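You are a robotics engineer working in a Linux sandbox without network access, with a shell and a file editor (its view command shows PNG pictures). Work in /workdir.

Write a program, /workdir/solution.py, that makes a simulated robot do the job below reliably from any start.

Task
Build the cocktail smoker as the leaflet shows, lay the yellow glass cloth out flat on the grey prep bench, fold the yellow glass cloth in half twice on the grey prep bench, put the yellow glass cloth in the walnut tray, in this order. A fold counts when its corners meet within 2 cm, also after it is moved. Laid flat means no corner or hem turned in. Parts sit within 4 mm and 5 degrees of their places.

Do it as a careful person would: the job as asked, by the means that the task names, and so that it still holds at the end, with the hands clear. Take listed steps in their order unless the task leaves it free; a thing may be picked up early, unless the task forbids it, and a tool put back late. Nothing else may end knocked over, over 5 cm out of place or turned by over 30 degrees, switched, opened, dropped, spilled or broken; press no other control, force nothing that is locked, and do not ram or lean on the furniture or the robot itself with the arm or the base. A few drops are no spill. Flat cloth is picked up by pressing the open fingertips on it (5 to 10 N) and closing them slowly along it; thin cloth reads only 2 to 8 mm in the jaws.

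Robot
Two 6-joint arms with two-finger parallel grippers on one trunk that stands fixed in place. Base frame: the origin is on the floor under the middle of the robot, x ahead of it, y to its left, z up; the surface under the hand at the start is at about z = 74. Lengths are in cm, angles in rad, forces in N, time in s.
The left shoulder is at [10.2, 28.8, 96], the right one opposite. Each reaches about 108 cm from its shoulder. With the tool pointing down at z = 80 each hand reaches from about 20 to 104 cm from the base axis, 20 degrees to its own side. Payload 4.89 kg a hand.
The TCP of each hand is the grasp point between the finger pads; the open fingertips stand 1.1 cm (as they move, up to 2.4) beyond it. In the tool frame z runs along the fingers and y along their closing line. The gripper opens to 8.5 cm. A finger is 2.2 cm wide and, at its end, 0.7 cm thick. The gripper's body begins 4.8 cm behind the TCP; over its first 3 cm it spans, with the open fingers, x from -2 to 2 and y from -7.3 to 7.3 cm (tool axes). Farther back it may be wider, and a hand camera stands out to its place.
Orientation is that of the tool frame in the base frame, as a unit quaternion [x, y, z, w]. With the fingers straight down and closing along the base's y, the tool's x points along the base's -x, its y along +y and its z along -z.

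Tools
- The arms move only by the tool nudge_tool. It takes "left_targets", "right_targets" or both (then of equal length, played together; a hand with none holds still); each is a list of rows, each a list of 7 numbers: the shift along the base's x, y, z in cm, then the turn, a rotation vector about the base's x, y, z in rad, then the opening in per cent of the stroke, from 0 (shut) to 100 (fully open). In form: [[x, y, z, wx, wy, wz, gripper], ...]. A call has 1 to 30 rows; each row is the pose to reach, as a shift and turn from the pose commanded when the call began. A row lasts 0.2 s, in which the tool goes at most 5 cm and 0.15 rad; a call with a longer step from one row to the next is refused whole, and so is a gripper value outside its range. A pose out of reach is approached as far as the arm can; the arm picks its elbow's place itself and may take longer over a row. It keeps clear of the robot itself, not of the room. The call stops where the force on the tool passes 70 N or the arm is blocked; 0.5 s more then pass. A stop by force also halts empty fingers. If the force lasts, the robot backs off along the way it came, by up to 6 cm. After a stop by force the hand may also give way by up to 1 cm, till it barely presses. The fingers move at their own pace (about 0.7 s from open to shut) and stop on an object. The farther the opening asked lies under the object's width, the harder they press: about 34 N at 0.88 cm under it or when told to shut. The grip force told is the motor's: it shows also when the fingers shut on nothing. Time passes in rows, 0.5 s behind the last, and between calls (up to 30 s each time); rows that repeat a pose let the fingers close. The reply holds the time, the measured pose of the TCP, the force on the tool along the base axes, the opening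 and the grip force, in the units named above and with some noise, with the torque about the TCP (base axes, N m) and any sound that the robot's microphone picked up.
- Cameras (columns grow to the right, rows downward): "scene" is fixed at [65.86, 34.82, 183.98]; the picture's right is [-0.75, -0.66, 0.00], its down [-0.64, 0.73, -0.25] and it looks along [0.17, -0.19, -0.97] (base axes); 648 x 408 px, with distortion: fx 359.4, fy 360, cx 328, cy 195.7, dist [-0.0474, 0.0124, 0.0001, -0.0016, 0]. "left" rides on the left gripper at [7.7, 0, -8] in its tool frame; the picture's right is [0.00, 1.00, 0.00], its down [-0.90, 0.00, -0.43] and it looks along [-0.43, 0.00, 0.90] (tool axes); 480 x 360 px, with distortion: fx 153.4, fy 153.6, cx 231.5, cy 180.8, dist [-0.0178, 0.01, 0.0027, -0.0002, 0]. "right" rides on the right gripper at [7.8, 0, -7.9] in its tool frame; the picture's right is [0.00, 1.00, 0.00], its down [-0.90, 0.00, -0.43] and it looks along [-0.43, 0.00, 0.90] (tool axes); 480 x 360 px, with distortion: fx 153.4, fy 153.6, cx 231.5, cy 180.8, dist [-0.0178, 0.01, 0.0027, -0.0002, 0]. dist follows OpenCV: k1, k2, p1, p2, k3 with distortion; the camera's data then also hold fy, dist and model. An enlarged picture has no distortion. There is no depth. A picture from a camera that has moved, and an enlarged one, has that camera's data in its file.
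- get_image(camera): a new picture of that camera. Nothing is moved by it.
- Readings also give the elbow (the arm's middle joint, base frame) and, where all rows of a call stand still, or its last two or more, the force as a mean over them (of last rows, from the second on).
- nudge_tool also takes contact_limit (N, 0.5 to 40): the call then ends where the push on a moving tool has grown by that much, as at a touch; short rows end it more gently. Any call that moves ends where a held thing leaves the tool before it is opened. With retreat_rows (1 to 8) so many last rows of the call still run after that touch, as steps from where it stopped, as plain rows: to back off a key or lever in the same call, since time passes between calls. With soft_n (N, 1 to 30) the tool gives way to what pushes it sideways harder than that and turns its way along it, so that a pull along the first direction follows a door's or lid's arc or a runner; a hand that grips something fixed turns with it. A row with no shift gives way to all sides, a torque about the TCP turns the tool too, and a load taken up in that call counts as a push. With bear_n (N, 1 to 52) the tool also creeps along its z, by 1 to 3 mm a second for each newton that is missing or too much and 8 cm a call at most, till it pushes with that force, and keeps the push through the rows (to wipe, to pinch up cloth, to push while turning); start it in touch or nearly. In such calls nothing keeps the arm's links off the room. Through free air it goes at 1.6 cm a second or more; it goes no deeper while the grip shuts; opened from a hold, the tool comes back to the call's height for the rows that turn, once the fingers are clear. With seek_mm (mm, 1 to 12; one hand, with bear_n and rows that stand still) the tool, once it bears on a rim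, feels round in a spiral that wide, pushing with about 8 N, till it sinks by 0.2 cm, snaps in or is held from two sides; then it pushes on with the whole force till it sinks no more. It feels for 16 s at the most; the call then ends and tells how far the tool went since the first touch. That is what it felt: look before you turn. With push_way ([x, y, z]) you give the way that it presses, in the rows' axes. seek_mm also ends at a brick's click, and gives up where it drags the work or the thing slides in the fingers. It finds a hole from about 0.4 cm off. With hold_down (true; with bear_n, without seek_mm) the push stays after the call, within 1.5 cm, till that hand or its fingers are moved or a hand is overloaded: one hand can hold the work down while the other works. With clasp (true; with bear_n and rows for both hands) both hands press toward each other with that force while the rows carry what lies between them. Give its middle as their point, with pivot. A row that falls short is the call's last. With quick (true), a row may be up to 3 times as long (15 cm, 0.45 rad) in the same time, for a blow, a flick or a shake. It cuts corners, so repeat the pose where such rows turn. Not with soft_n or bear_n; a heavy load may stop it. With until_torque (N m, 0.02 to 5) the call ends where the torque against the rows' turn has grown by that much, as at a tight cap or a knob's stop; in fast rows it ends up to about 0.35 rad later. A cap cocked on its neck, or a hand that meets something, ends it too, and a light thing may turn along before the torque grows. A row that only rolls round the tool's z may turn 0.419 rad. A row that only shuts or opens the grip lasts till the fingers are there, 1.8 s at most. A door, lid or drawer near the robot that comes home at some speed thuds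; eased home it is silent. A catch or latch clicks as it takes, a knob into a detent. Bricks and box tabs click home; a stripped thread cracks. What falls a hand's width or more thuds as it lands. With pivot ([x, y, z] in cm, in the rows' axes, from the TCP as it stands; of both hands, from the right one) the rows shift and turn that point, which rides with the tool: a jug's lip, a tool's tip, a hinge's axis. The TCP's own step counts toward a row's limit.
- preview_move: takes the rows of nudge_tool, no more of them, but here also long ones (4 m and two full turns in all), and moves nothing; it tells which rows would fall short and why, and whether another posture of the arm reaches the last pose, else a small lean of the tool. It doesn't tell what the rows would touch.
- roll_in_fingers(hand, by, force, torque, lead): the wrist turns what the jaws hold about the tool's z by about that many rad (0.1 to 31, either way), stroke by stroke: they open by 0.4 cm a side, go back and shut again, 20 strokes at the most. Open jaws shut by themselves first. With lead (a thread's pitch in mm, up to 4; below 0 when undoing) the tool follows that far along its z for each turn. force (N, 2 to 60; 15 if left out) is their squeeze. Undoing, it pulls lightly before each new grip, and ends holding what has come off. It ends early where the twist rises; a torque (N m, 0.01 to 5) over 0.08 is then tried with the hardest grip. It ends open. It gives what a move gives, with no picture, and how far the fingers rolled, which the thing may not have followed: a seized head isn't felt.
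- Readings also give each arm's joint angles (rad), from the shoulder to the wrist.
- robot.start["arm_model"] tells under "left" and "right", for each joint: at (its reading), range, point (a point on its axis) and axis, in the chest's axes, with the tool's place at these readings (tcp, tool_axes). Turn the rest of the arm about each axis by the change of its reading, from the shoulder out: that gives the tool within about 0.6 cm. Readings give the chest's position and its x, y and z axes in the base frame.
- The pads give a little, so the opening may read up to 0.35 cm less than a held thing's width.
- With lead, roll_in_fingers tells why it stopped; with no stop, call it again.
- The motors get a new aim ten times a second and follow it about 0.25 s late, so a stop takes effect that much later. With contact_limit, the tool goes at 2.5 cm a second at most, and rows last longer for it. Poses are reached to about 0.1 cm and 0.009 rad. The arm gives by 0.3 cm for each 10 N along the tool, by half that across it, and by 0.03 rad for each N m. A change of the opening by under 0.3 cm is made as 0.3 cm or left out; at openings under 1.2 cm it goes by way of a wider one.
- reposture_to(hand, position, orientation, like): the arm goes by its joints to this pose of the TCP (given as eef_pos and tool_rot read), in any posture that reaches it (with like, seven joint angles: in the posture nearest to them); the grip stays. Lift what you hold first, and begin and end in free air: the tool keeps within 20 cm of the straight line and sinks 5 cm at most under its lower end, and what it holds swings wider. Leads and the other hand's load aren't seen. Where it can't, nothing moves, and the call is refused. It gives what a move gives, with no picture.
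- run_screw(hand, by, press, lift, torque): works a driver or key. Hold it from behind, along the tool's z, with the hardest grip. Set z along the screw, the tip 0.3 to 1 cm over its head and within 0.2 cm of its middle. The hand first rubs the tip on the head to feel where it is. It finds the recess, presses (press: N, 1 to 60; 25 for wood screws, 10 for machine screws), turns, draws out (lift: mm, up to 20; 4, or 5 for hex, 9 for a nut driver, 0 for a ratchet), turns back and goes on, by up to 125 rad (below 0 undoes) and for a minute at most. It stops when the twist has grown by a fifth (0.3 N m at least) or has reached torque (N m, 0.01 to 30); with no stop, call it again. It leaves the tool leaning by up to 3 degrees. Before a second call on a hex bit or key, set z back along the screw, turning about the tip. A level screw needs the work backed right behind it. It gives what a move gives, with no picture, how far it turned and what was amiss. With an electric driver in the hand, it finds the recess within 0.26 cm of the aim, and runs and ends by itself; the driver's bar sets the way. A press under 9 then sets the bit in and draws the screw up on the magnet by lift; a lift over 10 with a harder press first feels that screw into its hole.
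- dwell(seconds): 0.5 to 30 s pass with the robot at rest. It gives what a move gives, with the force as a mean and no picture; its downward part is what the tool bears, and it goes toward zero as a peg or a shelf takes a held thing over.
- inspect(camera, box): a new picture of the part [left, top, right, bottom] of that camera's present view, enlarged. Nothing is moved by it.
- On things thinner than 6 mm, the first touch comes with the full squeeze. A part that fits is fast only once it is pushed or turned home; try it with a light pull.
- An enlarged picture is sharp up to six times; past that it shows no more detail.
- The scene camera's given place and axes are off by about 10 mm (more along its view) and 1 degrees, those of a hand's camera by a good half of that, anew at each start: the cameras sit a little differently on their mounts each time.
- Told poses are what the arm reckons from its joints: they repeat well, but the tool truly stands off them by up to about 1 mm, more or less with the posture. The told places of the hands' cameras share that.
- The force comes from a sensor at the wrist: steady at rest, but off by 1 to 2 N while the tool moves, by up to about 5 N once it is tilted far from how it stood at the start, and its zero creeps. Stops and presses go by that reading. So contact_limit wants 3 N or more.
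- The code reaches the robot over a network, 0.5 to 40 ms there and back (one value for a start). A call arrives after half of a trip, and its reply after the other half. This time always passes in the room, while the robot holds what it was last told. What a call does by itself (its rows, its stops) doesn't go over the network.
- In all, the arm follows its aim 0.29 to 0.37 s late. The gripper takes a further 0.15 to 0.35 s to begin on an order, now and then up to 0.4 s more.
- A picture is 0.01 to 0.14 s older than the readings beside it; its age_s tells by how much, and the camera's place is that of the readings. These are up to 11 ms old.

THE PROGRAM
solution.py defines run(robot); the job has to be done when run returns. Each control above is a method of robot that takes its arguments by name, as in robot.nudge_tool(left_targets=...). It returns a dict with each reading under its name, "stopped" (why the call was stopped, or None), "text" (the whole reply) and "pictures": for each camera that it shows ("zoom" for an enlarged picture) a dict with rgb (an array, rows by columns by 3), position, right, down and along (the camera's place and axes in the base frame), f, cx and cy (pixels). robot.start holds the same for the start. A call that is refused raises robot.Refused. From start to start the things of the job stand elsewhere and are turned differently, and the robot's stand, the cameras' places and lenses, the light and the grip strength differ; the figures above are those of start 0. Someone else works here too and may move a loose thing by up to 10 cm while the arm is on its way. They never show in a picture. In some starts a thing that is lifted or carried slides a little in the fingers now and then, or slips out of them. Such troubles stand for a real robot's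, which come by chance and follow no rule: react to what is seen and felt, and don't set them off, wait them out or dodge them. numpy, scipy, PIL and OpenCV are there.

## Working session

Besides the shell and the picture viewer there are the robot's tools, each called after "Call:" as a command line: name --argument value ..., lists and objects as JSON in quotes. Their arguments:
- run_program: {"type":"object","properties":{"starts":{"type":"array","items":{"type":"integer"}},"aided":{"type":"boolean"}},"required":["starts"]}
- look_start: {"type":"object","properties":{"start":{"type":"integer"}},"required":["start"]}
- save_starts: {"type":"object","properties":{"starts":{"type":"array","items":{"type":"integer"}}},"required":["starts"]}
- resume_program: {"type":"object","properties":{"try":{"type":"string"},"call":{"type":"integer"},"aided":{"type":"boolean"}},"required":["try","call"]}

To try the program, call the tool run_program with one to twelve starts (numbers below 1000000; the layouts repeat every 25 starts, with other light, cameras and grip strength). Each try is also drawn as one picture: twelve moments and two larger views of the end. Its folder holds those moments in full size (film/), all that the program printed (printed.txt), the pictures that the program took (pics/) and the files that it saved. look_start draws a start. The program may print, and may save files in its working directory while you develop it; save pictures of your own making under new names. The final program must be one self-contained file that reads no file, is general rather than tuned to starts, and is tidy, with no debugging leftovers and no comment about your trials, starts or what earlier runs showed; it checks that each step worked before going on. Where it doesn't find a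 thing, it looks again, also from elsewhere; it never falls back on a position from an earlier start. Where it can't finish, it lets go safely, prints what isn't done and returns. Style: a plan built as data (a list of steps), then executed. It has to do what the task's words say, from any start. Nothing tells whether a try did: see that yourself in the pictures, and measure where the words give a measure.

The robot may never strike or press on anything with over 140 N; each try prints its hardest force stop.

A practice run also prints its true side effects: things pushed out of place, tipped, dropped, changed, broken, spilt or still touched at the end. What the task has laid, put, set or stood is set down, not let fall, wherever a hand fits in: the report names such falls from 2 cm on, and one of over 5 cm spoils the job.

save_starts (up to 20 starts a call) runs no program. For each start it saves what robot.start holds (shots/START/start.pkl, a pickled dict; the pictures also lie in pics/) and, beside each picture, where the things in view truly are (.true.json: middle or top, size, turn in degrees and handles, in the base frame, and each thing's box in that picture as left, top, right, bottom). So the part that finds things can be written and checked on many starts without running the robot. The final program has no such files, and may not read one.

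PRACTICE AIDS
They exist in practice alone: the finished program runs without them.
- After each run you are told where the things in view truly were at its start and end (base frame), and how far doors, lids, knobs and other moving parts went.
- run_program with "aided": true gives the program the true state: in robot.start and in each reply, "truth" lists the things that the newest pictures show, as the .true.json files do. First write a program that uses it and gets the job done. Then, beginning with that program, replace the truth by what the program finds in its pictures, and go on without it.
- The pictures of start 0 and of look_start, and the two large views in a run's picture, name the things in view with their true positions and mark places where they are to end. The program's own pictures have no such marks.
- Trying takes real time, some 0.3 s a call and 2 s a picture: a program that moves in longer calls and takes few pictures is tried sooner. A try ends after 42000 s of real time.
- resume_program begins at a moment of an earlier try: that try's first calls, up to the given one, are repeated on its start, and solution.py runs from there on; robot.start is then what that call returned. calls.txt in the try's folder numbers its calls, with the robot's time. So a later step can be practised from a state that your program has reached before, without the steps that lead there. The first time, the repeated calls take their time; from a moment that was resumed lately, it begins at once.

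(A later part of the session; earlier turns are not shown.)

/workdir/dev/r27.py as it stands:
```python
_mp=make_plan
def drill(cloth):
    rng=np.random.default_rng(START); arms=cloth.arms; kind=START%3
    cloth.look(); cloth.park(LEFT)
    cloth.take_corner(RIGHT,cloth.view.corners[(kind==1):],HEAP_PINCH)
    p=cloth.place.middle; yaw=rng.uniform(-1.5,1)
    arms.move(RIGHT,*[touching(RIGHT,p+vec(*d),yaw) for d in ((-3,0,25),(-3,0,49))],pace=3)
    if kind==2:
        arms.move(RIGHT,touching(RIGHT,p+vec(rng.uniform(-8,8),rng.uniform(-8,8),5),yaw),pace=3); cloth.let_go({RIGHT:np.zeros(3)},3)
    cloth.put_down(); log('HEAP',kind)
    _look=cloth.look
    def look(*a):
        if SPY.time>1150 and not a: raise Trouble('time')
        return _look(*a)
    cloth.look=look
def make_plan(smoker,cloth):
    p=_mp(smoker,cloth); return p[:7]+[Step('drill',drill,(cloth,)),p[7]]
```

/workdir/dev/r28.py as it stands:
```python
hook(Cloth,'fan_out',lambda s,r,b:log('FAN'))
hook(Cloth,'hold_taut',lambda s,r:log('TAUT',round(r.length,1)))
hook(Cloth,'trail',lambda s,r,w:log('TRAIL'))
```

View /workdir/runs/094_start2417/film.png

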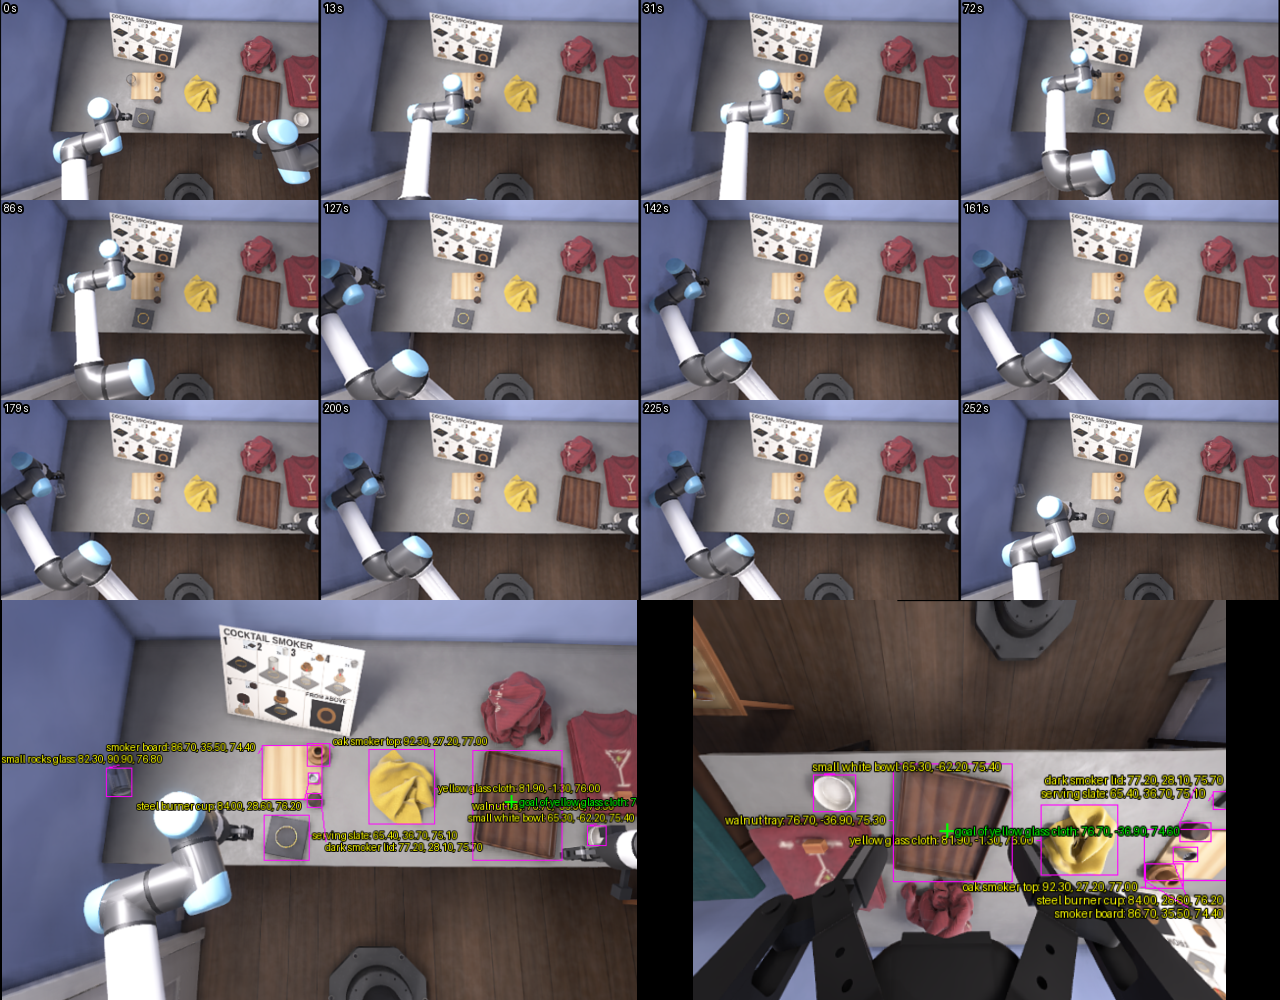

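```bash
cd /workdir && ls runs/094_start2417 && cat runs/094_start2417/printed.txt | cut -c1-220 | head -80; sed -n 1,200p runs/094_start2417/calls.txt | cut -c1-200 | grep -n -i -E "stop|block|force" | head -50
```

```text
calls.txt
film
film.png
log.txt
pics
printed.txt
solution.py
Couldn't stand the glass in the slate's ring: the glass doesn't sit on the slate's ring.
Not done: stand the glass in the slate's ring; set the oak top on the glass; put the burner cup in the oak top; put the lid on the burner cup; find room for the cloth; drill; lay the cloth out flat
```

```bash
cd /workdir && cat src/c_parts.py src/b_picture.py; cat dev/b.sh; wc -l dev/r4.py dev/dbg2.py dev/r17.py dev/r28.py dev/r27.py
```

```text
# ---------------------------------------------------------------- the smoker's parts, and finding them

@dataclass(frozen=True)
class Part:
    """A turned part. Its profile lists corners (radius, height, rounding), up the outside first.
    From above it shows as a ring or disc (inner radius, outer radius, height) of pixels that have its looks,
    and it counts as found where close pictures show the share proof of its outline.
    Fallen on its side, it rests with its axis at the angle lying from the vertical."""
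    name: str
    profile: tuple
    spot: tuple
    looks: Callable
    proof: float
    lying: float = np.pi / 2

    @property
    def height(self):
        return max(corner[1] for corner in self.profile)

    @property
    def radius(self):
        return max(corner[0] for corner in self.profile)

    @cached_property
    def solid(self):
        """Its section, a little thinned, by height and radius in cells of 0.1 mm."""
        mask = np.zeros((1000, 1000), np.uint8)
        cv2.fillPoly(mask, [np.round(100 * np.array(self.profile)[:, :2]).astype(np.int32) + [0, 100]], 1)
        return ndimage.distance_transform_edt(mask) > 2 + 42 * max(corner[2] for corner in self.profile)


@dataclass
class Pose:
    """Where a part is. Support is the share of its outline that the pictures show there, in the direction in
    which they show least; evidence counts the outline's points that are shown against those that are not."""
    foot: np.ndarray
    axis: np.ndarray
    support: float = 0.0
    evidence: float = -np.inf

    def at(self, height):
        return self.foot + height * self.axis

    @property
    def tilt(self):
        return angle_between(self.axis, UP)


def golden(light, red, yellow):
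    return yellow > 0.25


def dark_line(light, red, yellow):
    return (ndimage.grey_closing(light, 9) - light > 0.25) & (yellow < 0.2)


def oaken(light, red, yellow):
    return (red > 0.2) & (yellow > 0.15) & (yellow < 0.6)


def glinting(light, red, yellow):
    contrast = ndimage.maximum_filter(light, 9) - ndimage.minimum_filter(light, 9)
    return (contrast / 0.4).clip(0, 1) * (yellow < 0.06) * (red < 0.06)


def dark_brown(light, red, yellow):
    return (light < -0.3) & (red > 0.06) & (yellow < 0.18)


RING = Part("slate's ring", ((3.28, 0, 0), (3.28, 0.79, 0), (3.1, 0.8, 0), (2.9, 0.56, 0), (2.9, 0, 0)),
            (2.8, 3.4, 2.1), golden, 0.75)
GLASS = Part("glass", ((2.8, 0.08, 0), (2.85, 7.42, 0), (2.61, 7.48, 0), (2.56, 1.0, 0), (0, 1.0, 0), (0, 0, 0)),
             (2.4, 3.0, 8.0), dark_line, 0.4)
TOP = Part("oak top", ((2.45, 0, 0), (2.45, 0.8, 0), (3.6, 0.8, 0), (3.6, 1.8, 0.2), (2.1, 1.82, 0),
                       (2.1, 4.2, 0.15), (1.42, 4.2, 0), (1.28, 4.02, 0), (1.28, 0, 0)),
           (0, 3.6, 2.7), oaken, 0.55, 2.13)
CUP = Part("burner cup", ((1.05, 0, 0), (1.2, 0.17, 0), (1.2, 1.6, 0), (1.6, 1.58, 0), (1.6, 2.7, 0), (1.33, 2.7, 0),
                          (1.33, 1.9, 0), (1.03, 1.7, 0), (1.03, 0.2, 0), (0, 0.2, 0), (0, 0, 0)),
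           (0, 1.6, 2.8), glinting, 0.52, 1.33)
LID = Part("lid", ((2.24, 0, 0), (2.25, 1.96, 0.3), (0, 2.0, 0), (0, 1.3, 0), (1.66, 1.3, 0), (1.66, 0.2, 0),
                   (1.82, 0, 0)),
           (0, 2.3, 1.9), dark_brown, 0.52)


COARSE, FINE = (0.4, 0.2, 0.12), (0.12, 0.06, 0.03)


def outline(part, pose, eye):
    """Points and directions of the part's edges and silhouettes that can be seen from eye, also through glass."""
    toward = eye - pose.foot
    side = unit(np.cross(pose.axis, toward + 1e-6))
    frame = np.column_stack([np.cross(side, pose.axis), side, pose.axis])
    eye = toward @ frame
    points, directions = [], []
    for (radius, z, rounding), (next_radius, next_z, _) in zip(part.profile, part.profile[1:] + part.profile[:1]):
        angles = np.linspace(0, 2 * np.pi, int(20 * radius), endpoint=False)
        radial = np.column_stack([np.cos(angles), np.sin(angles), 0 * angles])
        along = np.cross(UP, radial)
        core = (radius - rounding) * radial + (z - rounding) * UP
        graze = unit(np.cross(along, eye - core))
        slope = (graze * (radial + UP)).sum(1, keepdims=True)
        points.append(core + rounding * np.where(np.abs(slope) >= 1, graze * np.sign(slope), unit(radial + UP)))
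        directions.append(along)
        if abs(next_radius - radius) < 0.1 and radius < eye[0]:
            heights = np.arange(z + 0.15, next_z - 0.1, 0.3)[:, None]
            radii = radius + (next_radius - radius) * (heights - z) / (next_z - z)
            for angle in np.arccos(radius / eye[0]) * vec(1, -1):
                points.append(radii * heading(angle) + heights * UP)
                directions.append(np.tile(UP, (len(heights), 1)))
    points, directions = np.concatenate(points), np.concatenate(directions)
    rays = points[:, None] + unit(eye - points)[:, None] * np.arange(0.1, 8, 0.15)[:, None]
    cells = (100 * np.stack([rays[..., 2] + 1, norm(rays[..., :2])])).astype(int).clip(0, 999)
    seen = ~part.solid[cells[0], cells[1]].any(1) | (part is GLASS)
    return pose.foot + points[seen] @ frame.T, directions[seen] @ frame.T


def edge_offsets(picture, points, directions, blur):
    """For each point, the direction in which it moves across its edge in the picture,
    how far the picture's edge lies off that way, and how clearly it shows."""
    rays = points - picture.eye
    across = unit(np.cross(directions, rays))
    pixels = picture.pixels(points)
    tangent = unit(picture.pixels(points + 0.01 * directions) - pixels)
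    normal = tangent[:, ::-1] * [1, -1]
    pixels_per_cm = ((picture.pixels(points + 0.01 * across) - pixels) * normal).sum(1) / 0.01
    width = max(1.2, blur * np.median(np.abs(pixels_per_cm)))
    steps = np.arange(-int(2.5 * width), int(2.5 * width) + 1)
    edges = sample(picture.edges, pixels[:, None] + steps[:, None] * normal[:, None])
    twice = np.column_stack([normal[:, 0] ** 2 - normal[:, 1] ** 2, 2 * normal[:, 0] * normal[:, 1]])
    agreement = (unit(edges) * twice[:, None]).sum(2).clip(0) ** 4
    weights = norm(edges) * agreement * np.exp(-0.5 * (steps / width) ** 2)
    total = weights.sum(1)
    return across, weights @ steps / (total + 1e-6) / pixels_per_cm, np.minimum(total / 0.6, 1)


def fit(part, pictures, pose, blurs=FINE, tilting=True, floor=0.0):
    """Draws a pose onto the edges in the pictures, from coarse to fine; what lies below floor is hidden."""
    for blur in np.repeat(blurs, 4):
        middle = pose.at(part.height / 2)
        rows, offsets, weights = [], [], []
        for picture in pictures:
            points, directions = outline(part, pose, picture.eye)
            bare = points[:, 2] > floor
            seen = picture.shows(points) & bare
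            if seen.sum() < 0.4 * bare.sum() + 10:
                return Pose(pose.foot, pose.axis)
            across, offset, weight = edge_offsets(picture, points[seen], directions[seen], blur)
            rows.append(np.hstack([across, np.cross(points[seen] - middle, across) * tilting]))
            offsets.append(offset)
            weights.append(weight)
        rows, offsets, weights = (np.concatenate(x) for x in (rows, offsets, weights))
        step = np.linalg.solve(rows.T * weights @ rows + 0.3 * np.eye(6), rows.T * weights @ offsets)
        axis = turn(step[3:]) @ pose.axis
        pose = Pose(middle + step[:3] - axis * part.height / 2, axis)
    across, even = rows[:, :3], 0.03 * len(rows) * np.eye(3)
    support = linalg.eigvalsh(across.T * weights @ across + weights.mean() * even, across.T @ across + even)[0]
    return replace(pose, support=support, evidence=len(rows) * (2 * support - 1))


CELL = 0.15


def left_bench(height):
    """A grid of points at a height over the part of the bench where the left arm works."""
    x, y = np.meshgrid(np.arange(52, 112, CELL), np.arange(-10, 90, CELL), indexing="ij")
    return np.dstack([x, y, np.full_like(x, BENCH + height)])


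def spots(grid, likeness, inner, outer, count):
    """The places within reach where a likeness over a grid forms the best ring or disc, each with how good."""
    r = norm(np.dstack(np.mgrid[-45:46, -45:46])) * CELL
    on, off = (r >= inner) & (r < outer), (r < inner - 0.6) | (r > outer + 0.6) & (r < outer + 1.8)
    response = cv2.filter2D(likeness.astype(np.float32), -1, on / on.sum() - off / off.sum())
    response *= norm((grid - ARM_BASE[LEFT])[..., :2]) < 103
    peaks = (response == ndimage.maximum_filter(response, 25)) & (response > 0.06)
    best = np.argsort(-response[peaks])[:count]
    return zip(grid[peaks][best], response[peaks][best])


def like_places(part, picture):
    """Places that look like the part, each with how much, and the height along the part's axis that shows there."""
    inner, outer, height = part.spot
    grid = left_bench(height)
    likeness = sample(part.looks(*np.moveaxis(picture.tints, 2, 0)).astype(np.float32), picture.pixels(grid))
    return [(*spot, min(height - 0.5, part.height)) for spot in spots(grid, likeness, inner, outer, 3)]


def changed_places(part, picture, earlier):
    """The same for places where something of the part's size has come or gone since an earlier picture."""
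    grid = left_bench(part.radius)
    change = norm(sample(picture.tints, picture.pixels(grid)) - sample(earlier.tints, earlier.pixels(grid)))
    changed = ndimage.binary_closing((change > 0.12) & picture.shows(grid) & earlier.shows(grid), iterations=3)
    return [(*spot, part.height / 2) for spot in spots(grid, changed, 0, max(part.radius, part.height / 2), 6)]


def bare_place(picture):
    """A place with plain bench all round it, handy for the left arm."""
    grid = left_bench(0)
    light, red, yellow = np.moveaxis(sample(picture.tints, picture.pixels(grid)), 2, 0)
    room = CELL * ndimage.distance_transform_edt((np.hypot(red, yellow) < 0.1) & (light > -0.5) & picture.shows(grid))
    merit = np.minimum(room, 11) - 0.1 * norm((grid - vec(74, 50, BENCH)) * [2, 1, 0])
    return grid.reshape(-1, 3)[merit.argmax()]


def attitudes(part):
    """The axes from which a fit starts: standing on either end, also aslant on an edge, and lying."""
    standing = [UP] + [leaning(0.3, toward) for toward in np.arange(4) * np.pi / 2]
    lying = [leaning(part.lying, toward) for toward in np.arange(12) * np.pi / 6]
    return [UP] if part is RING else standing + [-axis for axis in standing] + lying


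def lowest_point(part, pose):
    return min(pose.at(z)[2] - radius * np.sin(pose.tilt) for radius, z, _ in part.profile)


def resting(part, axis, picture, point, height):
    """The part on the bench with that axis, so that the picture shows its axis at that height on point."""
    z = BENCH + 0.45 - lowest_point(part, Pose(-height * axis, axis))
    return Pose(picture.on_level(picture.pixels(point), z) - height * axis, axis)


def best_fit(part, pictures, guesses, floor=0.0):
    """The best pose that the guesses lead to."""
    tilting, blurs = part is not RING, np.array(COARSE) * min(1, part.radius / 2.5)
    rough = sorted((fit(part, pictures, guess, blurs, tilting, floor) for guess in guesses), key=lambda p: -p.evidence)
    return max((fit(part, pictures, pose, FINE, tilting, floor) for pose in rough[:4] + guesses[:1]),
               key=lambda pose: pose.evidence)


def search(part, pictures, earlier=()):
    """Likely poses of a part anywhere on the bench, best first; earlier holds older pictures from the same places."""
    places = [(picture, *place) for picture in pictures for place in like_places(part, picture)]
    for picture, old in zip(pictures, earlier):
        places += [(picture, *place) for place in changed_places(part, picture, old)]
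    found = []
    for picture, point, likeness, height in places:
        if part is RING:
            pose = best_fit(part, [picture], [Pose(point - part.height * UP, UP)])
        else:
            guesses = [resting(part, axis, picture, point, height) for axis in attitudes(part)]
            pose = best_fit(part, [p for p in pictures if p is picture or p.shows(point)], guesses)
        if pose.support > 0.5 * part.proof:
            found.append((pose.support * likeness ** 0.5, pose))
    poses = [pose for _, pose in sorted(found, key=lambda entry: -entry[0])]
    return [pose for i, pose in enumerate(poses) if all(norm(pose.foot - other.foot) > 3 for other in poses[:i])]


def mount_error(pictures, rings):
    """The error of a hand camera's mount that reconciles where its pictures show one and the same ring.
    Also gives the ring's pose and the largest disagreement left, in cm."""
    rows, values = [], []
    for picture, ring in zip(pictures, rings):
        seen = (ring.at(RING.height) - picture.eye) @ picture.axes
        trust = np.eye(3) - 0.85 * np.outer(unit(seen), unit(seen))
        rows.append(trust @ np.column_stack([np.eye(3), np.cross(np.eye(3), seen).T, -picture.axes.T, seen]))
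        values.append(-trust @ (seen + picture.eye @ picture.axes))
    rows, values = np.vstack(rows), np.concatenate(values)
    keep_small = np.diag([0.025] * 3 + [2.0] * 3 + [0] * 3 + [5.0])
    solution = np.linalg.solve(rows.T @ rows + keep_small ** 2, rows.T @ values)
    return solution[:6], Pose(solution[6:9] - RING.height * UP, UP), np.abs(rows @ solution - values).max()


# ---------------------------------------------------------------- pictures

@dataclass
class Picture:
    """A picture without distortion; the columns of axes are its right, down and along."""
    rgb: np.ndarray
    eye: np.ndarray
    axes: np.ndarray
    f: float
    centre: np.ndarray

    @staticmethod
    def of(shot):
        axes = Rotation.from_matrix(np.column_stack([shot[k] for k in ("right", "down", "along")])).as_matrix()
        return Picture(np.asarray(shot["rgb"]), vec(*shot["position"]), axes, shot["f"], vec(shot["cx"], shot["cy"]))

    def mounted(self, error):
        """The picture with its camera's place corrected by a shift and a turn in its own axes."""
        return replace(self, eye=self.eye + self.axes @ error[:3], axes=self.axes @ turn(error[3:]))

    def pixels(self, points):
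        local = (points - self.eye) @ self.axes
        return self.centre + self.f * local[..., :2] / np.maximum(local[..., 2:], 0.1)

    def on_level(self, pixels, z):
        """Where the rays through pixels meet the height z."""
        flat = (np.asarray(pixels, float) - self.centre) / self.f
        rays = np.concatenate([flat, np.ones_like(flat[..., :1])], -1) @ self.axes.T
        return self.eye + rays * (z - self.eye[2]) / rays[..., 2:]

    def shows(self, points):
        pixels = self.pixels(points)
        return ((pixels > 1) & (pixels < np.array(self.rgb.shape[1::-1]) - 2)).all(-1)

    @cached_property
    def edges(self):
        """Thin edges, each as its strength (0 to 1) times the unit vector of twice its bearing."""
        smooth = cv2.GaussianBlur(np.sqrt(self.rgb.astype(np.float32) + 10), (0, 0), 1.0)
        dx, dy = (cv2.Sobel(smooth, cv2.CV_32F, i, 1 - i) / 8 for i in (1, 0))
        tensor = np.dstack([(dx * dx - dy * dy).mean(2), (2 * dx * dy).mean(2)])
        soft = np.hypot(*(cv2.GaussianBlur(d, (0, 0), 3.5) for d in (dx, dy)))
        crisp = np.sqrt(norm(tensor)) - np.sqrt((soft ** 2).mean(2))
        faint = max(0.04, 4 * np.sqrt(np.median(norm(tensor))))
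        dx, dy = ((d * 30 / faint).astype(np.int16) for d in (dx, dy))
        strength = (cv2.Canny(dx, dy, 20, 30, L2gradient=True) > 0) * (crisp / faint - 0.4).clip(0, 1)
        return (unit(tensor) * strength[..., None]).astype(np.float32)

    @cached_property
    def shades(self):
        """Lightness, red over green and green over blue, as logarithms."""
        log = np.log(cv2.GaussianBlur(self.rgb.astype(np.float32), (0, 0), 0.8) + 4)
        return np.dstack([log.mean(2), log[..., 0] - log[..., 1], log[..., 1] - log[..., 2]])

    @cached_property
    def tints(self):
        """The shades against the grey of the bench, for a picture that shows mostly bench."""
        return self.shades - np.median(self.shades[::4, ::4], axis=(0, 1))


def sample(image, pixels):
    """An image's values at a grid of pixels; zero outside it."""
    return cv2.remap(image, pixels.astype(np.float32), None, cv2.INTER_LINEAR)


def mosaic(plain, tiles):
    """Joins enlarged pictures of one view, at the exposure of that view's plain picture."""
    f = tiles[0].f
    corners = np.array([((vec(*t.rgb.shape[1::-1]) - 1) * k - t.centre) * f / t.f for t in tiles for k in (0, 1)])
    centre = -corners.min(0)
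    size = (corners.max(0) + centre).astype(int)
    grid = np.dstack(np.meshgrid(np.arange(size[0]), np.arange(size[1]))) - centre
    joined = sample(plain.rgb.astype(np.float32), grid * plain.f / f + plain.centre)
    for tile in tiles:
        pixels = grid * tile.f / f + tile.centre
        inside = ((pixels >= 0) & (pixels <= vec(*tile.rgb.shape[1::-1]) - 1)).all(-1)
        values = sample(tile.rgb.astype(np.float32), pixels)[inside]
        joined[inside] = values * np.median(joined[inside][::7] / (values[::7] + 1), axis=0)
    return replace(tiles[0], rgb=joined.clip(0, 255).astype(np.uint8), centre=centre)

#!/bin/bash
cat /workdir/src/[a-x]*.py /workdir/dev/dbg.py "$@" > /workdir/solution.py; python3 -m py_compile /workdir/solution.py
  50 dev/r4.py
  64 dev/dbg2.py
  12 dev/r17.py
   3 dev/r28.py
  17 dev/r27.py
 146 total
```

```bash
cd /workdir && cut -c1-260 runs/094_start2417/log.txt | head -120; cat dev/dbg.py dev/r4.py dev/dbg2.py dev/r17.py dev/r28.py dev/r27.py
```

```text
[  79 #15] PICK glass True
[  81 #16]    STOP stopped in row 6 (left hand): the held thing left the tool; the commanded pose is now the measured one
[ 127 #22]    STOP stopped in row 11 (left hand): the arm was blocked (forearm on something outside); the commanded pose is now the measured one
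[ 129 #23]    STOP stopped in row 6 (left hand): the arm was blocked (forearm on something outside); the commanded pose is now the measured one
[ 133 #24]    STOP stopped in row 4 (left hand): the arm was blocked (forearm on something outside); the commanded pose is now the measured one
[ 141 #26]    STOP stopped in row 25 (left hand): the arm was blocked (forearm on something outside); the commanded pose is now the measured one
[ 144 #29] PICK glass False
[ 146 #31]    STOP stopped in row 5 (left hand): the arm was blocked (forearm on something outside); the commanded pose is now the measured one
[ 149 #32]    STOP stopped in row 4 (left hand): the arm was blocked (forearm on something outside); the commanded pose is now the measured one
[ 152 #33]    STOP stopped in row 5 (left hand): the force on the tool passed its limit at 70 N (the readings are from after the stop); the commanded pose is now the mea
[ 158 #38] PICK glass False
[ 161 #40]    STOP stopped in row 5 (left hand): the arm was blocked (forearm on something outside); the commanded pose is now the measured one
[ 164 #41]    STOP stopped in row 5 (left hand): the arm was blocked (forearm on something outside); the commanded pose is now the measured one
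[ 167 #42]    STOP stopped in row 6 (left hand): the force on the tool passed its limit at 70 N (the readings are from after the stop); the commanded pose is now the mea
[ 173 #47] PICK glass False
[ 177 #49]    STOP stopped in row 6 (left hand): the arm was blocked (forearm on something outside); the commanded pose is now the measured one
[ 179 #50]    STOP stopped in row 5 (left hand): the arm was blocked (forearm on something outside); the commanded pose is now the measured one
[ 182 #51]    STOP stopped in row 5 (left hand): the force on the tool passed its limit at 115 N (the readings are from after the stop); the commanded pose is now the me
[ 188 #56] PICK glass False
[ 190 #58]    STOP stopped in row 5 (left hand): the arm was blocked (forearm on something outside); the commanded pose is now the measured one
[ 193 #59]    STOP stopped in row 5 (left hand): the arm was blocked (forearm on something outside); the commanded pose is now the measured one
[ 196 #60]    STOP stopped in row 4 (left hand): the force on the tool passed its limit at 70 N (the readings are from after the stop); the commanded pose is now the mea
[ 202 #65] PICK glass False
[ 206 #67]    STOP stopped in row 5 (left hand): the arm was blocked (forearm on something outside); the commanded pose is now the measured one
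[ 208 #68]    STOP stopped in row 6 (left hand): the arm was blocked (forearm on something outside); the commanded pose is now the measured one
[ 211 #69]    STOP stopped in row 5 (left hand): the force on the tool passed its limit at 70 N (the readings are from after the stop); the commanded pose is now the mea
[ 217 #74] PICK glass False
[ 220 #76]    STOP stopped in row 5 (left hand): the arm was blocked (forearm on something outside); the commanded pose is now the measured one
[ 222 #77]    STOP stopped in row 5 (left hand): the arm was blocked (forearm on something outside); the commanded pose is now the measured one
[ 225 #78]    STOP stopped in row 5 (left hand): the force on the tool passed its limit at 70 N (the readings are from after the stop); the commanded pose is now the mea
[ 231 #83] PICK glass False
[ 234 #85]    STOP stopped in row 6 (left hand): the arm was blocked (forearm on something outside); the commanded pose is now the measured one
[ 236 #86]    STOP stopped in row 6 (left hand): the arm was blocked (forearm on something outside); the commanded pose is now the measured one
[ 240 #87]    STOP stopped in row 7 (left hand): the force on the tool passed its limit at 70 N (the readings are from after the stop); the commanded pose is now the mea
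[ 246 #92] PICK glass False
[ 247 #93] RAISE add Trouble("the glass doesn't sit on the slate's ring")
[ 247 #93] PUTDOWN {'left': 8.51, 'right': 8.51}


import time, traceback, pickle
np.set_printoptions(precision=2, suppress=True, linewidth=170)
class Spy:
    def __init__(s, robot):
        s.robot=robot; s.start=robot.start; s.Refused=robot.Refused; s.truth={}; s.t0=time.time(); s.time=0; s.n=0; s.last=None; s.see(robot.start)
        s.log=open('log.txt','w')
    def see(s,r):
        for x in r.get('truth') or []: s.truth[x['name']]=x
        s.time=r.get('time',s.time); s.last=r
        return r
    def __getattr__(s,name):
        def f(**kw):
            r=s.see(getattr(s.robot,name)(**kw))
            if name not in('get_image','inspect','preview_move'): s.n+=1
            if r.get('stopped') and 'as much as was asked' not in r['stopped']: log('   STOP',r['stopped'][:150])
            if name=='nudge_tool' and 'out of reach' in r['text']: log('   SHORT',[l for l in r['text'].split('\n') if 'out of reach' in l],[f.name for f in traceback.extract_stack()[-9:-1]])
            if 'sound' in r or 'thud' in r.get('text',''): log('   SOUND',[l for l in r['text'].split('\n') if 'sound' in l or 'thud' in l])
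            return r
        return f
SPY=None
def log(*a): print(f"[{SPY.time:4.0f} #{SPY.n}]",*a,file=SPY.log,flush=True)
TRUE={'glass':'small rocks glass','oak top':'oak smoker top','burner cup':'steel burner cup','lid':'dark smoker lid',"slate's ring":'serving slate'}
def note(tag,part,pose,*more):
    x=SPY.truth.get(TRUE[part.name]); m=pose.at(part.height/2)
    t=f" err {m-np.array(x['centre'])} tilt {x['tilt']}" if x and tag!='lowered' else ''
    log(f"{tag:8s}{part.name:12s} {m} t{np.degrees(pose.tilt):.0f} s{pose.support:.2f}{t}",*[np.round(v,2) for v in more])
FITS=FITTINGS
def stack_errors():
    t=SPY.truth; b=np.array(t['serving slate']['centre'])
    return ' '.join(f"{np.array(t[TRUE[f.part.name]]['centre'])-b}/{t[TRUE[f.part.name]]['tilt']}" for f in FITS)
import os
START=int(os.getcwd().split('start')[-1]); NPIC=[0]
def corners_true():
    c=SPY.truth['yellow glass cloth']; return np.array(c['own_corners']),c['lies_open']
def gaps():
    C,_=corners_true(); return [round(float(norm(C[i]-C[j])),1) for i,j in ((0,1),(2,3),(0,3),(1,2),(0,2),(1,3))]
def trace(tag,*a):
    if tag in('pinched','lifted','turned','laid','eased','packet'):
        SPY.get_image(camera='scene'); C,o=corners_true(); a=(*a,C.tolist(),o)
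    log(tag,*[np.round(x,2) if isinstance(x,(float,np.ndarray)) else x for x in a])
def show(v):
    o=v.outline
    C,op=corners_true()
    if o is None: return log('no outline')
    log(f'look area {o.area:.0f} box {o.box.middle[:2]} {o.box.bearing:.2f} {o.box.size}',[(c.point[:2].round(1).tolist(),round(float(c.flaw),2)) for c in v.corners[:4]],'TRUE',C.tolist(),op,gaps())

def begin(robot):
    global SPY
    robot=SPY=Spy(robot)
    arms=Arms(robot); smoker=Smoker(arms); cloth=Cloth(arms,smoker); f=f'/workdir/dev/state_{START}.pkl'
    if (robot.start['time']>1 or P.get('quick')) and os.path.exists(f):
        arms.mount[LEFT],cloth.edge,cloth.room,cloth.stack,m=pickle.load(open(f,'rb')); cloth.place=Box(m,0,CLOTH); cloth.lane=cloth.free_y(min(5,cloth.stack[1]-31),CLOTH[1]/2+2); return cloth
    arms.travel(RIGHT,PARKED[RIGHT])
    robot.get_image(camera='scene'); slate=vec(*SPY.truth['serving slate']['centre'])
    smoker.true_camera(Pose(at_height(slate,75.4),UP))
    cloth.choose_place()
    try: pickle.dump((arms.mount[LEFT],cloth.edge,cloth.room,cloth.stack,cloth.place.middle),open(f,'wb'))
    except Exception as e: log(e)
    return cloth
def rel(pairs):
    C,_=corners_true(); return ' '.join(str(np.round(C[i]-C[j],1)) for i,j in pairs)
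def links(hand,aim):
    sg=SIDE[hand]; B=ARM_BASE[hand]; z=aim.axes[:,2]
    W3=aim.tcp-24.2*z; w=W3-B
    u=heading(bearing(w)+sg*np.arcsin(13.3/norm(w[:2]))); s=-sg*np.cross(UP,u)
    a5=unit(np.cross(z,np.cross(UP,u))); W2=W3-10*a5; W1=W2-13.3*s
    d=W1-B; r=min(norm(d),81.69); al=np.arctan2(d[2],d@u)+np.arccos((42.5**2+r*r-39.2**2)/(2*42.5*r))
    E=B+42.5*(np.cos(al)*u+np.sin(al)*UP)
    P=aim.point
    return {'upper':(B+13.8*s,E+13.8*s,5.4),'elbow':(E+16*s,E,6.2),'fore':(E+.7*s,W1+.7*s,4.2),'w1':(W1-2*s,W2,4.2),'w2':(W2-3*a5,W3,4.2),
            'w3':(W3-3*z,aim.tcp-11*z,4.2),'grip':(P(vec(0,-4.5,-7)),P(vec(0,4.5,-7)),2.5),'cam':(P(vec(0,0,-9)),P(vec(7.7,0,-9)),2.8),'fing':(P(vec(0,0,-5)),P(vec(0,0,1)),1.4)}
T=np.linspace(0,1,25)[:,None]
def gap(aims):
    L,R=(links(h,aims[h]) for h in HANDS)
    return min((round(float(norm((a+T*(b-a))[:,None]-(c+T*(d-c))).min()-r-q),1),k,m) for k,(a,b,r) in L.items() for m,(c,d,q) in R.items())
def stackgap(aims,xy):
    out=[]
    for h in aims:
        for k,(a,b,r) in links(h,aims[h]).items():
            p=a+T*(b-a); out.append((round(float((distance_to_cylinder(p,Pose(vec(*xy,74),UP),4.8,14.4)-r).min()),1),h,k))
    return min(out)

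_play=Arms.play
def play(self,rows,**o):
    n=max(map(len,rows.values())); g=[];k=[]
    sl=SPY.truth.get('serving slate')
    for i in list(range(0,n,2))+[n-1]:
        a={h:rows[h][i][0] if h in rows else self.aim[h] for h in HANDS}
        g.append(gap(a))
        if sl and CHECK[0]: k.append(stackgap(a,sl['centre'][:2]))
    if min(g)[0]<3.5: log('   ARMGAP',min(g))
    if k and min(k)[0]<3: log('   STACKGAP',min(k))
    return _play(self,rows,**o)
Arms.play=play
CHECK=[0]

import json
P=json.load(open('/workdir/dev/par.json'))
def R4():
    SPY.get_image(camera='scene'); return rel([(1,0),(2,0),(3,0)])+' '+str(gaps())
def hook(cls,name,after=None,before=None):
    f=getattr(cls,name)
    def g(self,*a,**k):
        if before: before(self,*a,**k)
        try: r=f(self,*a,**k)
        except (Rumpled,Trouble) as e: log('RAISE',name,repr(e)); raise
        if after: after(self,r,*a,**k)
        return r
    setattr(cls,name,g)
def cshow(s,r,*a,**k):
    o=r.outline
    if o is None: return log('look: no outline')
    t=(corners_true()[0].tolist(),corners_true()[1]) if 'yellow glass cloth' in SPY.truth else ''
    log(f'look area {o.area:.0f} box {o.box.middle[:2]} {o.box.bearing:.2f} {o.box.size} m{o.misfit:.2f}',[(c.point[:2].round(1).tolist(),round(float(c.flaw),1)) for c in r.corners[:4]],'TRUE',t)
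hook(Cloth,'view_from',cshow)
hook(Cloth,'choose_place',lambda s,r,*a:log('PLACE',s.edge,s.room,s.place.middle))
def pinched(s,r,h,c,o):
    if s.arms.grip[h]: return log('PINCH',h,'9.9')
    t=''
    if AIDED():
        SPY.get_image(camera='scene'); d=norm(corners_true()[0]-s.arms.aim[h].point(TIP*UP)); t=f"c{d.argmin()}@{d.min():.1f}"
    log('PINCH',h,s.arms.opening[h],t,s.arms.aim[h].tcp)
hook(Cloth,'take_corner',pinched)
hook(Cloth,'spread',lambda s,r:log('SPREAD'))
hook(Cloth,'draw_in',lambda s,r:log('AREA',round(r.area)) if r.area>600 or r.misfit>2 else 0)
hook(Cloth,'put_down',before=lambda s:log('PUTDOWN',s.arms.opening))
def quality(s):
    o=s.view.outline; t=''
    if AIDED():
        C,op=corners_true(); d=[norm(C[i]-C[j]) for i,j in ((0,1),(2,3),(0,3),(1,2),(0,2),(1,3))]
        t=f"{np.round(np.array(d)-[39.5,39.5,27.3,27.3,48,48],1)} z{(C[:,2]-74.1).round(1)}"
    return f"{o.area:.0f} m{o.misfit:.2f} {t}"
hook(Cloth,'turn_over',lambda s,r:log('TURNED',quality(s)))
hook(Cloth,'shove',before=lambda s,b,m,spin,l:log('SHOVE',(m-b.middle)[:2],round(spin,2)))
hook(Cloth,'lay_flat',lambda s,r:log('FLAT',quality(s)))
hook(Cloth,'find_tray',lambda s,r:log('TRAY',r.middle[:2],round(r.bearing,2),*([SPY.truth['walnut tray']['centre'],SPY.truth['walnut tray']['yaw']+90] if 'walnut tray' in SPY.truth else [])))
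AIDED=lambda:'yellow glass cloth' in SPY.truth
hook(Cloth,'take_by_faces',lambda s,r,aims,o:log('FACES',r,[s.arms.opening[h] for h in aims],R4() if AIDED() and P.get('verbose') else ''))
def layers():
    C,_=corners_true(); return ' '.join(str(np.round(C[i]-C[3],1)[:2]) for i in (2,1,0))+f" z{C[[3,2,1,0],2].argsort()}"
def edge_hook(s,r,*a,**k):
    t=''
    if AIDED():
        C,_=corners_true(); t=C[np.argsort(C[:,0])].round(1).tolist()
    log('EDGE',np.round(s.edge-np.sort(r.corners[:,0])[:2],1),round(s.edge-s.view.outline.rim[:,0].min(),1),r.corners[:,:2].round(1).tolist(),t)
hook(Cloth,'bring_to_edge',edge_hook)
def folded(s,r,f):
    t=(rel([(1,0),(2,3)]) if f.lead else layers()) if AIDED() else ''
    log('FOLD',t,max(gaps()) if AIDED() and not f.lead else '',s.view.outline.box.size)
hook(Cloth,'fold',folded)
hook(Cloth,'put_away',lambda s,r:log('STOWED',*((layers(),max(gaps())) if AIDED() else ())))
_fe=TopView.far_end
def fe(s,g,w):
    r=_fe(s,g,w); log('far',g[:2],r,corners_true()[0].tolist() if AIDED() else ''); return r
TopView.far_end=fe
for _k in ('HEAP_PINCH','FLAT_PINCH','PINCH_INSET','FLOP'):
    if _k in P: globals()[_k]=P[_k][START%len(P[_k])] if isinstance(P[_k],list) else P[_k]
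if 'arc2' in P: SECOND_FOLD=replace(SECOND_FOLD,arc=P['arc2'])
FOLDS=(FIRST_FOLD,SECOND_FOLD)
_run=run
def added(s,r,f): log('ADDED',f.part.name)
hook(Smoker,'add',added)
hook(Smoker,'pick',lambda s,r,part,g,p,**k:log('PICK',part.name,r is not None))
def built(s):
    SPY.get_image(camera='scene'); log('SMOKER',stack_errors() if AIDED() else ''); CHECK[0]=1
hook(Cloth,'choose_place',lambda s,r:pickle.dump((s.arms.mount[LEFT],s.edge,s.room,s.stack,s.place.middle),open(f'/workdir/dev/state_{START}.pkl','wb')),built)
def run(robot):
    global SPY
    robot=SPY=Spy(robot)
    try: _run(robot)
    except Exception as e: print('CRASH',repr(e)); log(traceback.format_exc())
hook(Cloth,'fan_out',lambda s,r,b:log('FAN'))
hook(Cloth,'hold_taut',lambda s,r:log('TAUT',round(r.length,1)))
hook(Cloth,'trail',lambda s,r,w:log('TRAIL'))
_mp=make_plan
def drill(cloth):
    rng=np.random.default_rng(START); arms=cloth.arms; kind=START%3
    cloth.look(); cloth.park(LEFT)
    cloth.take_corner(RIGHT,cloth.view.corners[(kind==1):],HEAP_PINCH)
    p=cloth.place.middle; yaw=rng.uniform(-1.5,1)
    arms.move(RIGHT,*[touching(RIGHT,p+vec(*d),yaw) for d in ((-3,0,25),(-3,0,49))],pace=3)
    if kind==2:
        arms.move(RIGHT,touching(RIGHT,p+vec(rng.uniform(-8,8),rng.uniform(-8,8),5),yaw),pace=3); cloth.let_go({RIGHT:np.zeros(3)},3)
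    cloth.put_down(); log('HEAP',kind)
    _look=cloth.look
    def look(*a):
        if SPY.time>1150 and not a: raise Trouble('time')
        return _look(*a)
    cloth.look=look
def make_plan(smoker,cloth):
    p=_mp(smoker,cloth); return p[:7]+[Step('drill',drill,(cloth,)),p[7]]
```

```bash
cd /workdir && sed -n 55,110p runs/094_start2417/calls.txt | cut -c1-200; ls shots | wc -l; ls shots | head -60 | tr '\n' ' '; cat shots/17/pics/*scene*.true.json | head -c 3000
```

```text
55 97.2 s nudge_tool
56 97.2 s inspect
57 97.2 s inspect
58 97.2 s inspect
59 97.2 s inspect
60 97.2 s inspect
61 97.2 s inspect
62 97.3 s get_image
63 127.3 s nudge_tool
64 127.3 s inspect
65 129.1 s nudge_tool
66 129.1 s inspect
67 133.3 s nudge_tool
68 134.5 s nudge_tool
69 134.5 s inspect
70 140.9 s nudge_tool
71 141.7 s nudge_tool
72 143.1 s nudge_tool
73 144.3 s nudge_tool
74 145.1 s nudge_tool
75 146.5 s nudge_tool
76 146.5 s inspect
77 148.6 s nudge_tool
78 148.6 s inspect
79 152.0 s nudge_tool
80 153.2 s nudge_tool
81 155.0 s nudge_tool
82 155.8 s nudge_tool
83 157.2 s nudge_tool
84 158.2 s nudge_tool
85 159.0 s nudge_tool
86 161.2 s nudge_tool
87 161.2 s inspect
88 163.6 s nudge_tool
89 163.6 s inspect
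90 167.4 s nudge_tool
91 168.6 s nudge_tool
92 169.8 s nudge_tool
93 170.6 s nudge_tool
94 172.2 s nudge_tool
95 173.4 s nudge_tool
96 174.2 s nudge_tool
97 176.6 s nudge_tool
98 176.6 s inspect
99 178.9 s nudge_tool
100 178.9 s inspect
101 182.4 s nudge_tool
102 183.6 s nudge_tool
103 184.8 s nudge_tool
104 185.6 s nudge_tool
105 187.0 s nudge_tool
106 188.2 s nudge_tool
107 189.0 s nudge_tool
108 190.4 s nudge_tool
109 190.4 s inspect
110 192.6 s nudge_tool
25
0 1 10 11 12 13 14 15 16 17 18 19 2 20 21 22 23 24 3 4 5 6 7 8 9 {"time_s": 0.0, "things": [{"name": "serving slate", "centre": [65.4, 36.7, 75.1], "size": [12.0, 12.0, 2.2], "yaw": -10.0, "tilt": 0, "foot_top_z": [74.0, 76.2], "box": [206, 222, 244, 268]}, {"name": "small rocks glass", "centre": [88.7, 44.4, 78.7], "size": [5.8, 5.7, 7.5], "yaw": 138.0, "tilt": 0, "foot_top_z": [74.9, 82.4], "box": [152, 158, 183, 185]}, {"name": "oak smoker top", "centre": [92.3, 27.2, 77.0], "size": [7.2, 7.2, 4.2], "yaw": -26.0, "tilt": 0, "foot_top_z": [74.9, 79.1], "box": [215, 132, 240, 157]}, {"name": "steel burner cup", "centre": [84.0, 28.7, 76.2], "size": [3.2, 3.2, 2.7], "yaw": 91.0, "tilt": 0, "foot_top_z": [74.9, 77.6], "box": [223, 166, 235, 178]}, {"name": "dark smoker lid", "centre": [77.2, 28.2, 75.7], "size": [4.5, 4.5, 2.0], "yaw": -27.0, "tilt": 21, "foot_top_z": [73.7, 77.7], "box": [230, 187, 246, 204]}, {"name": "yellow glass cloth", "centre": [81.9, -1.3, 76.0], "corners": [[84.1, -10.0, 74.1], [95.0, 2.1, 74.1], [82.0, 10.9, 74.1], [70.1, -5.6, 74.4]], "top_z": 80.5, "own_corners": [[84.1, -10.0, 74.1], [72.7, -2.2, 74.4], [70.1, -5.6, 74.4], [95.0, 2.1, 74.1]], "lies_open": 0.34, "box": [291, 115, 368, 193]}, {"name": "grey prep bench", "top": [96.8, 2.3, 74.0], "size": [184.0, 79.0], "yaw": -90.0}, {"name":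 "cloth tray", "top": [76.7, -36.9, 74.6], "size": [23.8, 29.8], "yaw": -103.0}, {"name": "smoker board", "centre": [86.8, 35.6, 74.4], "size": [19.0, 18.0, 0.9], "yaw": -90.0, "tilt": 0, "foot_top_z": [74.0, 74.9], "box": [165, 138, 245, 204]}, {"name": "walnut tray", "centre": [76.7, -36.9, 75.3], "size": [25.0, 31.0, 2.6], "yaw": -103.0, "tilt": 0, "foot_top_z": [74.0, 76.6], "box": [407, 79, 498, 188]}]}
```

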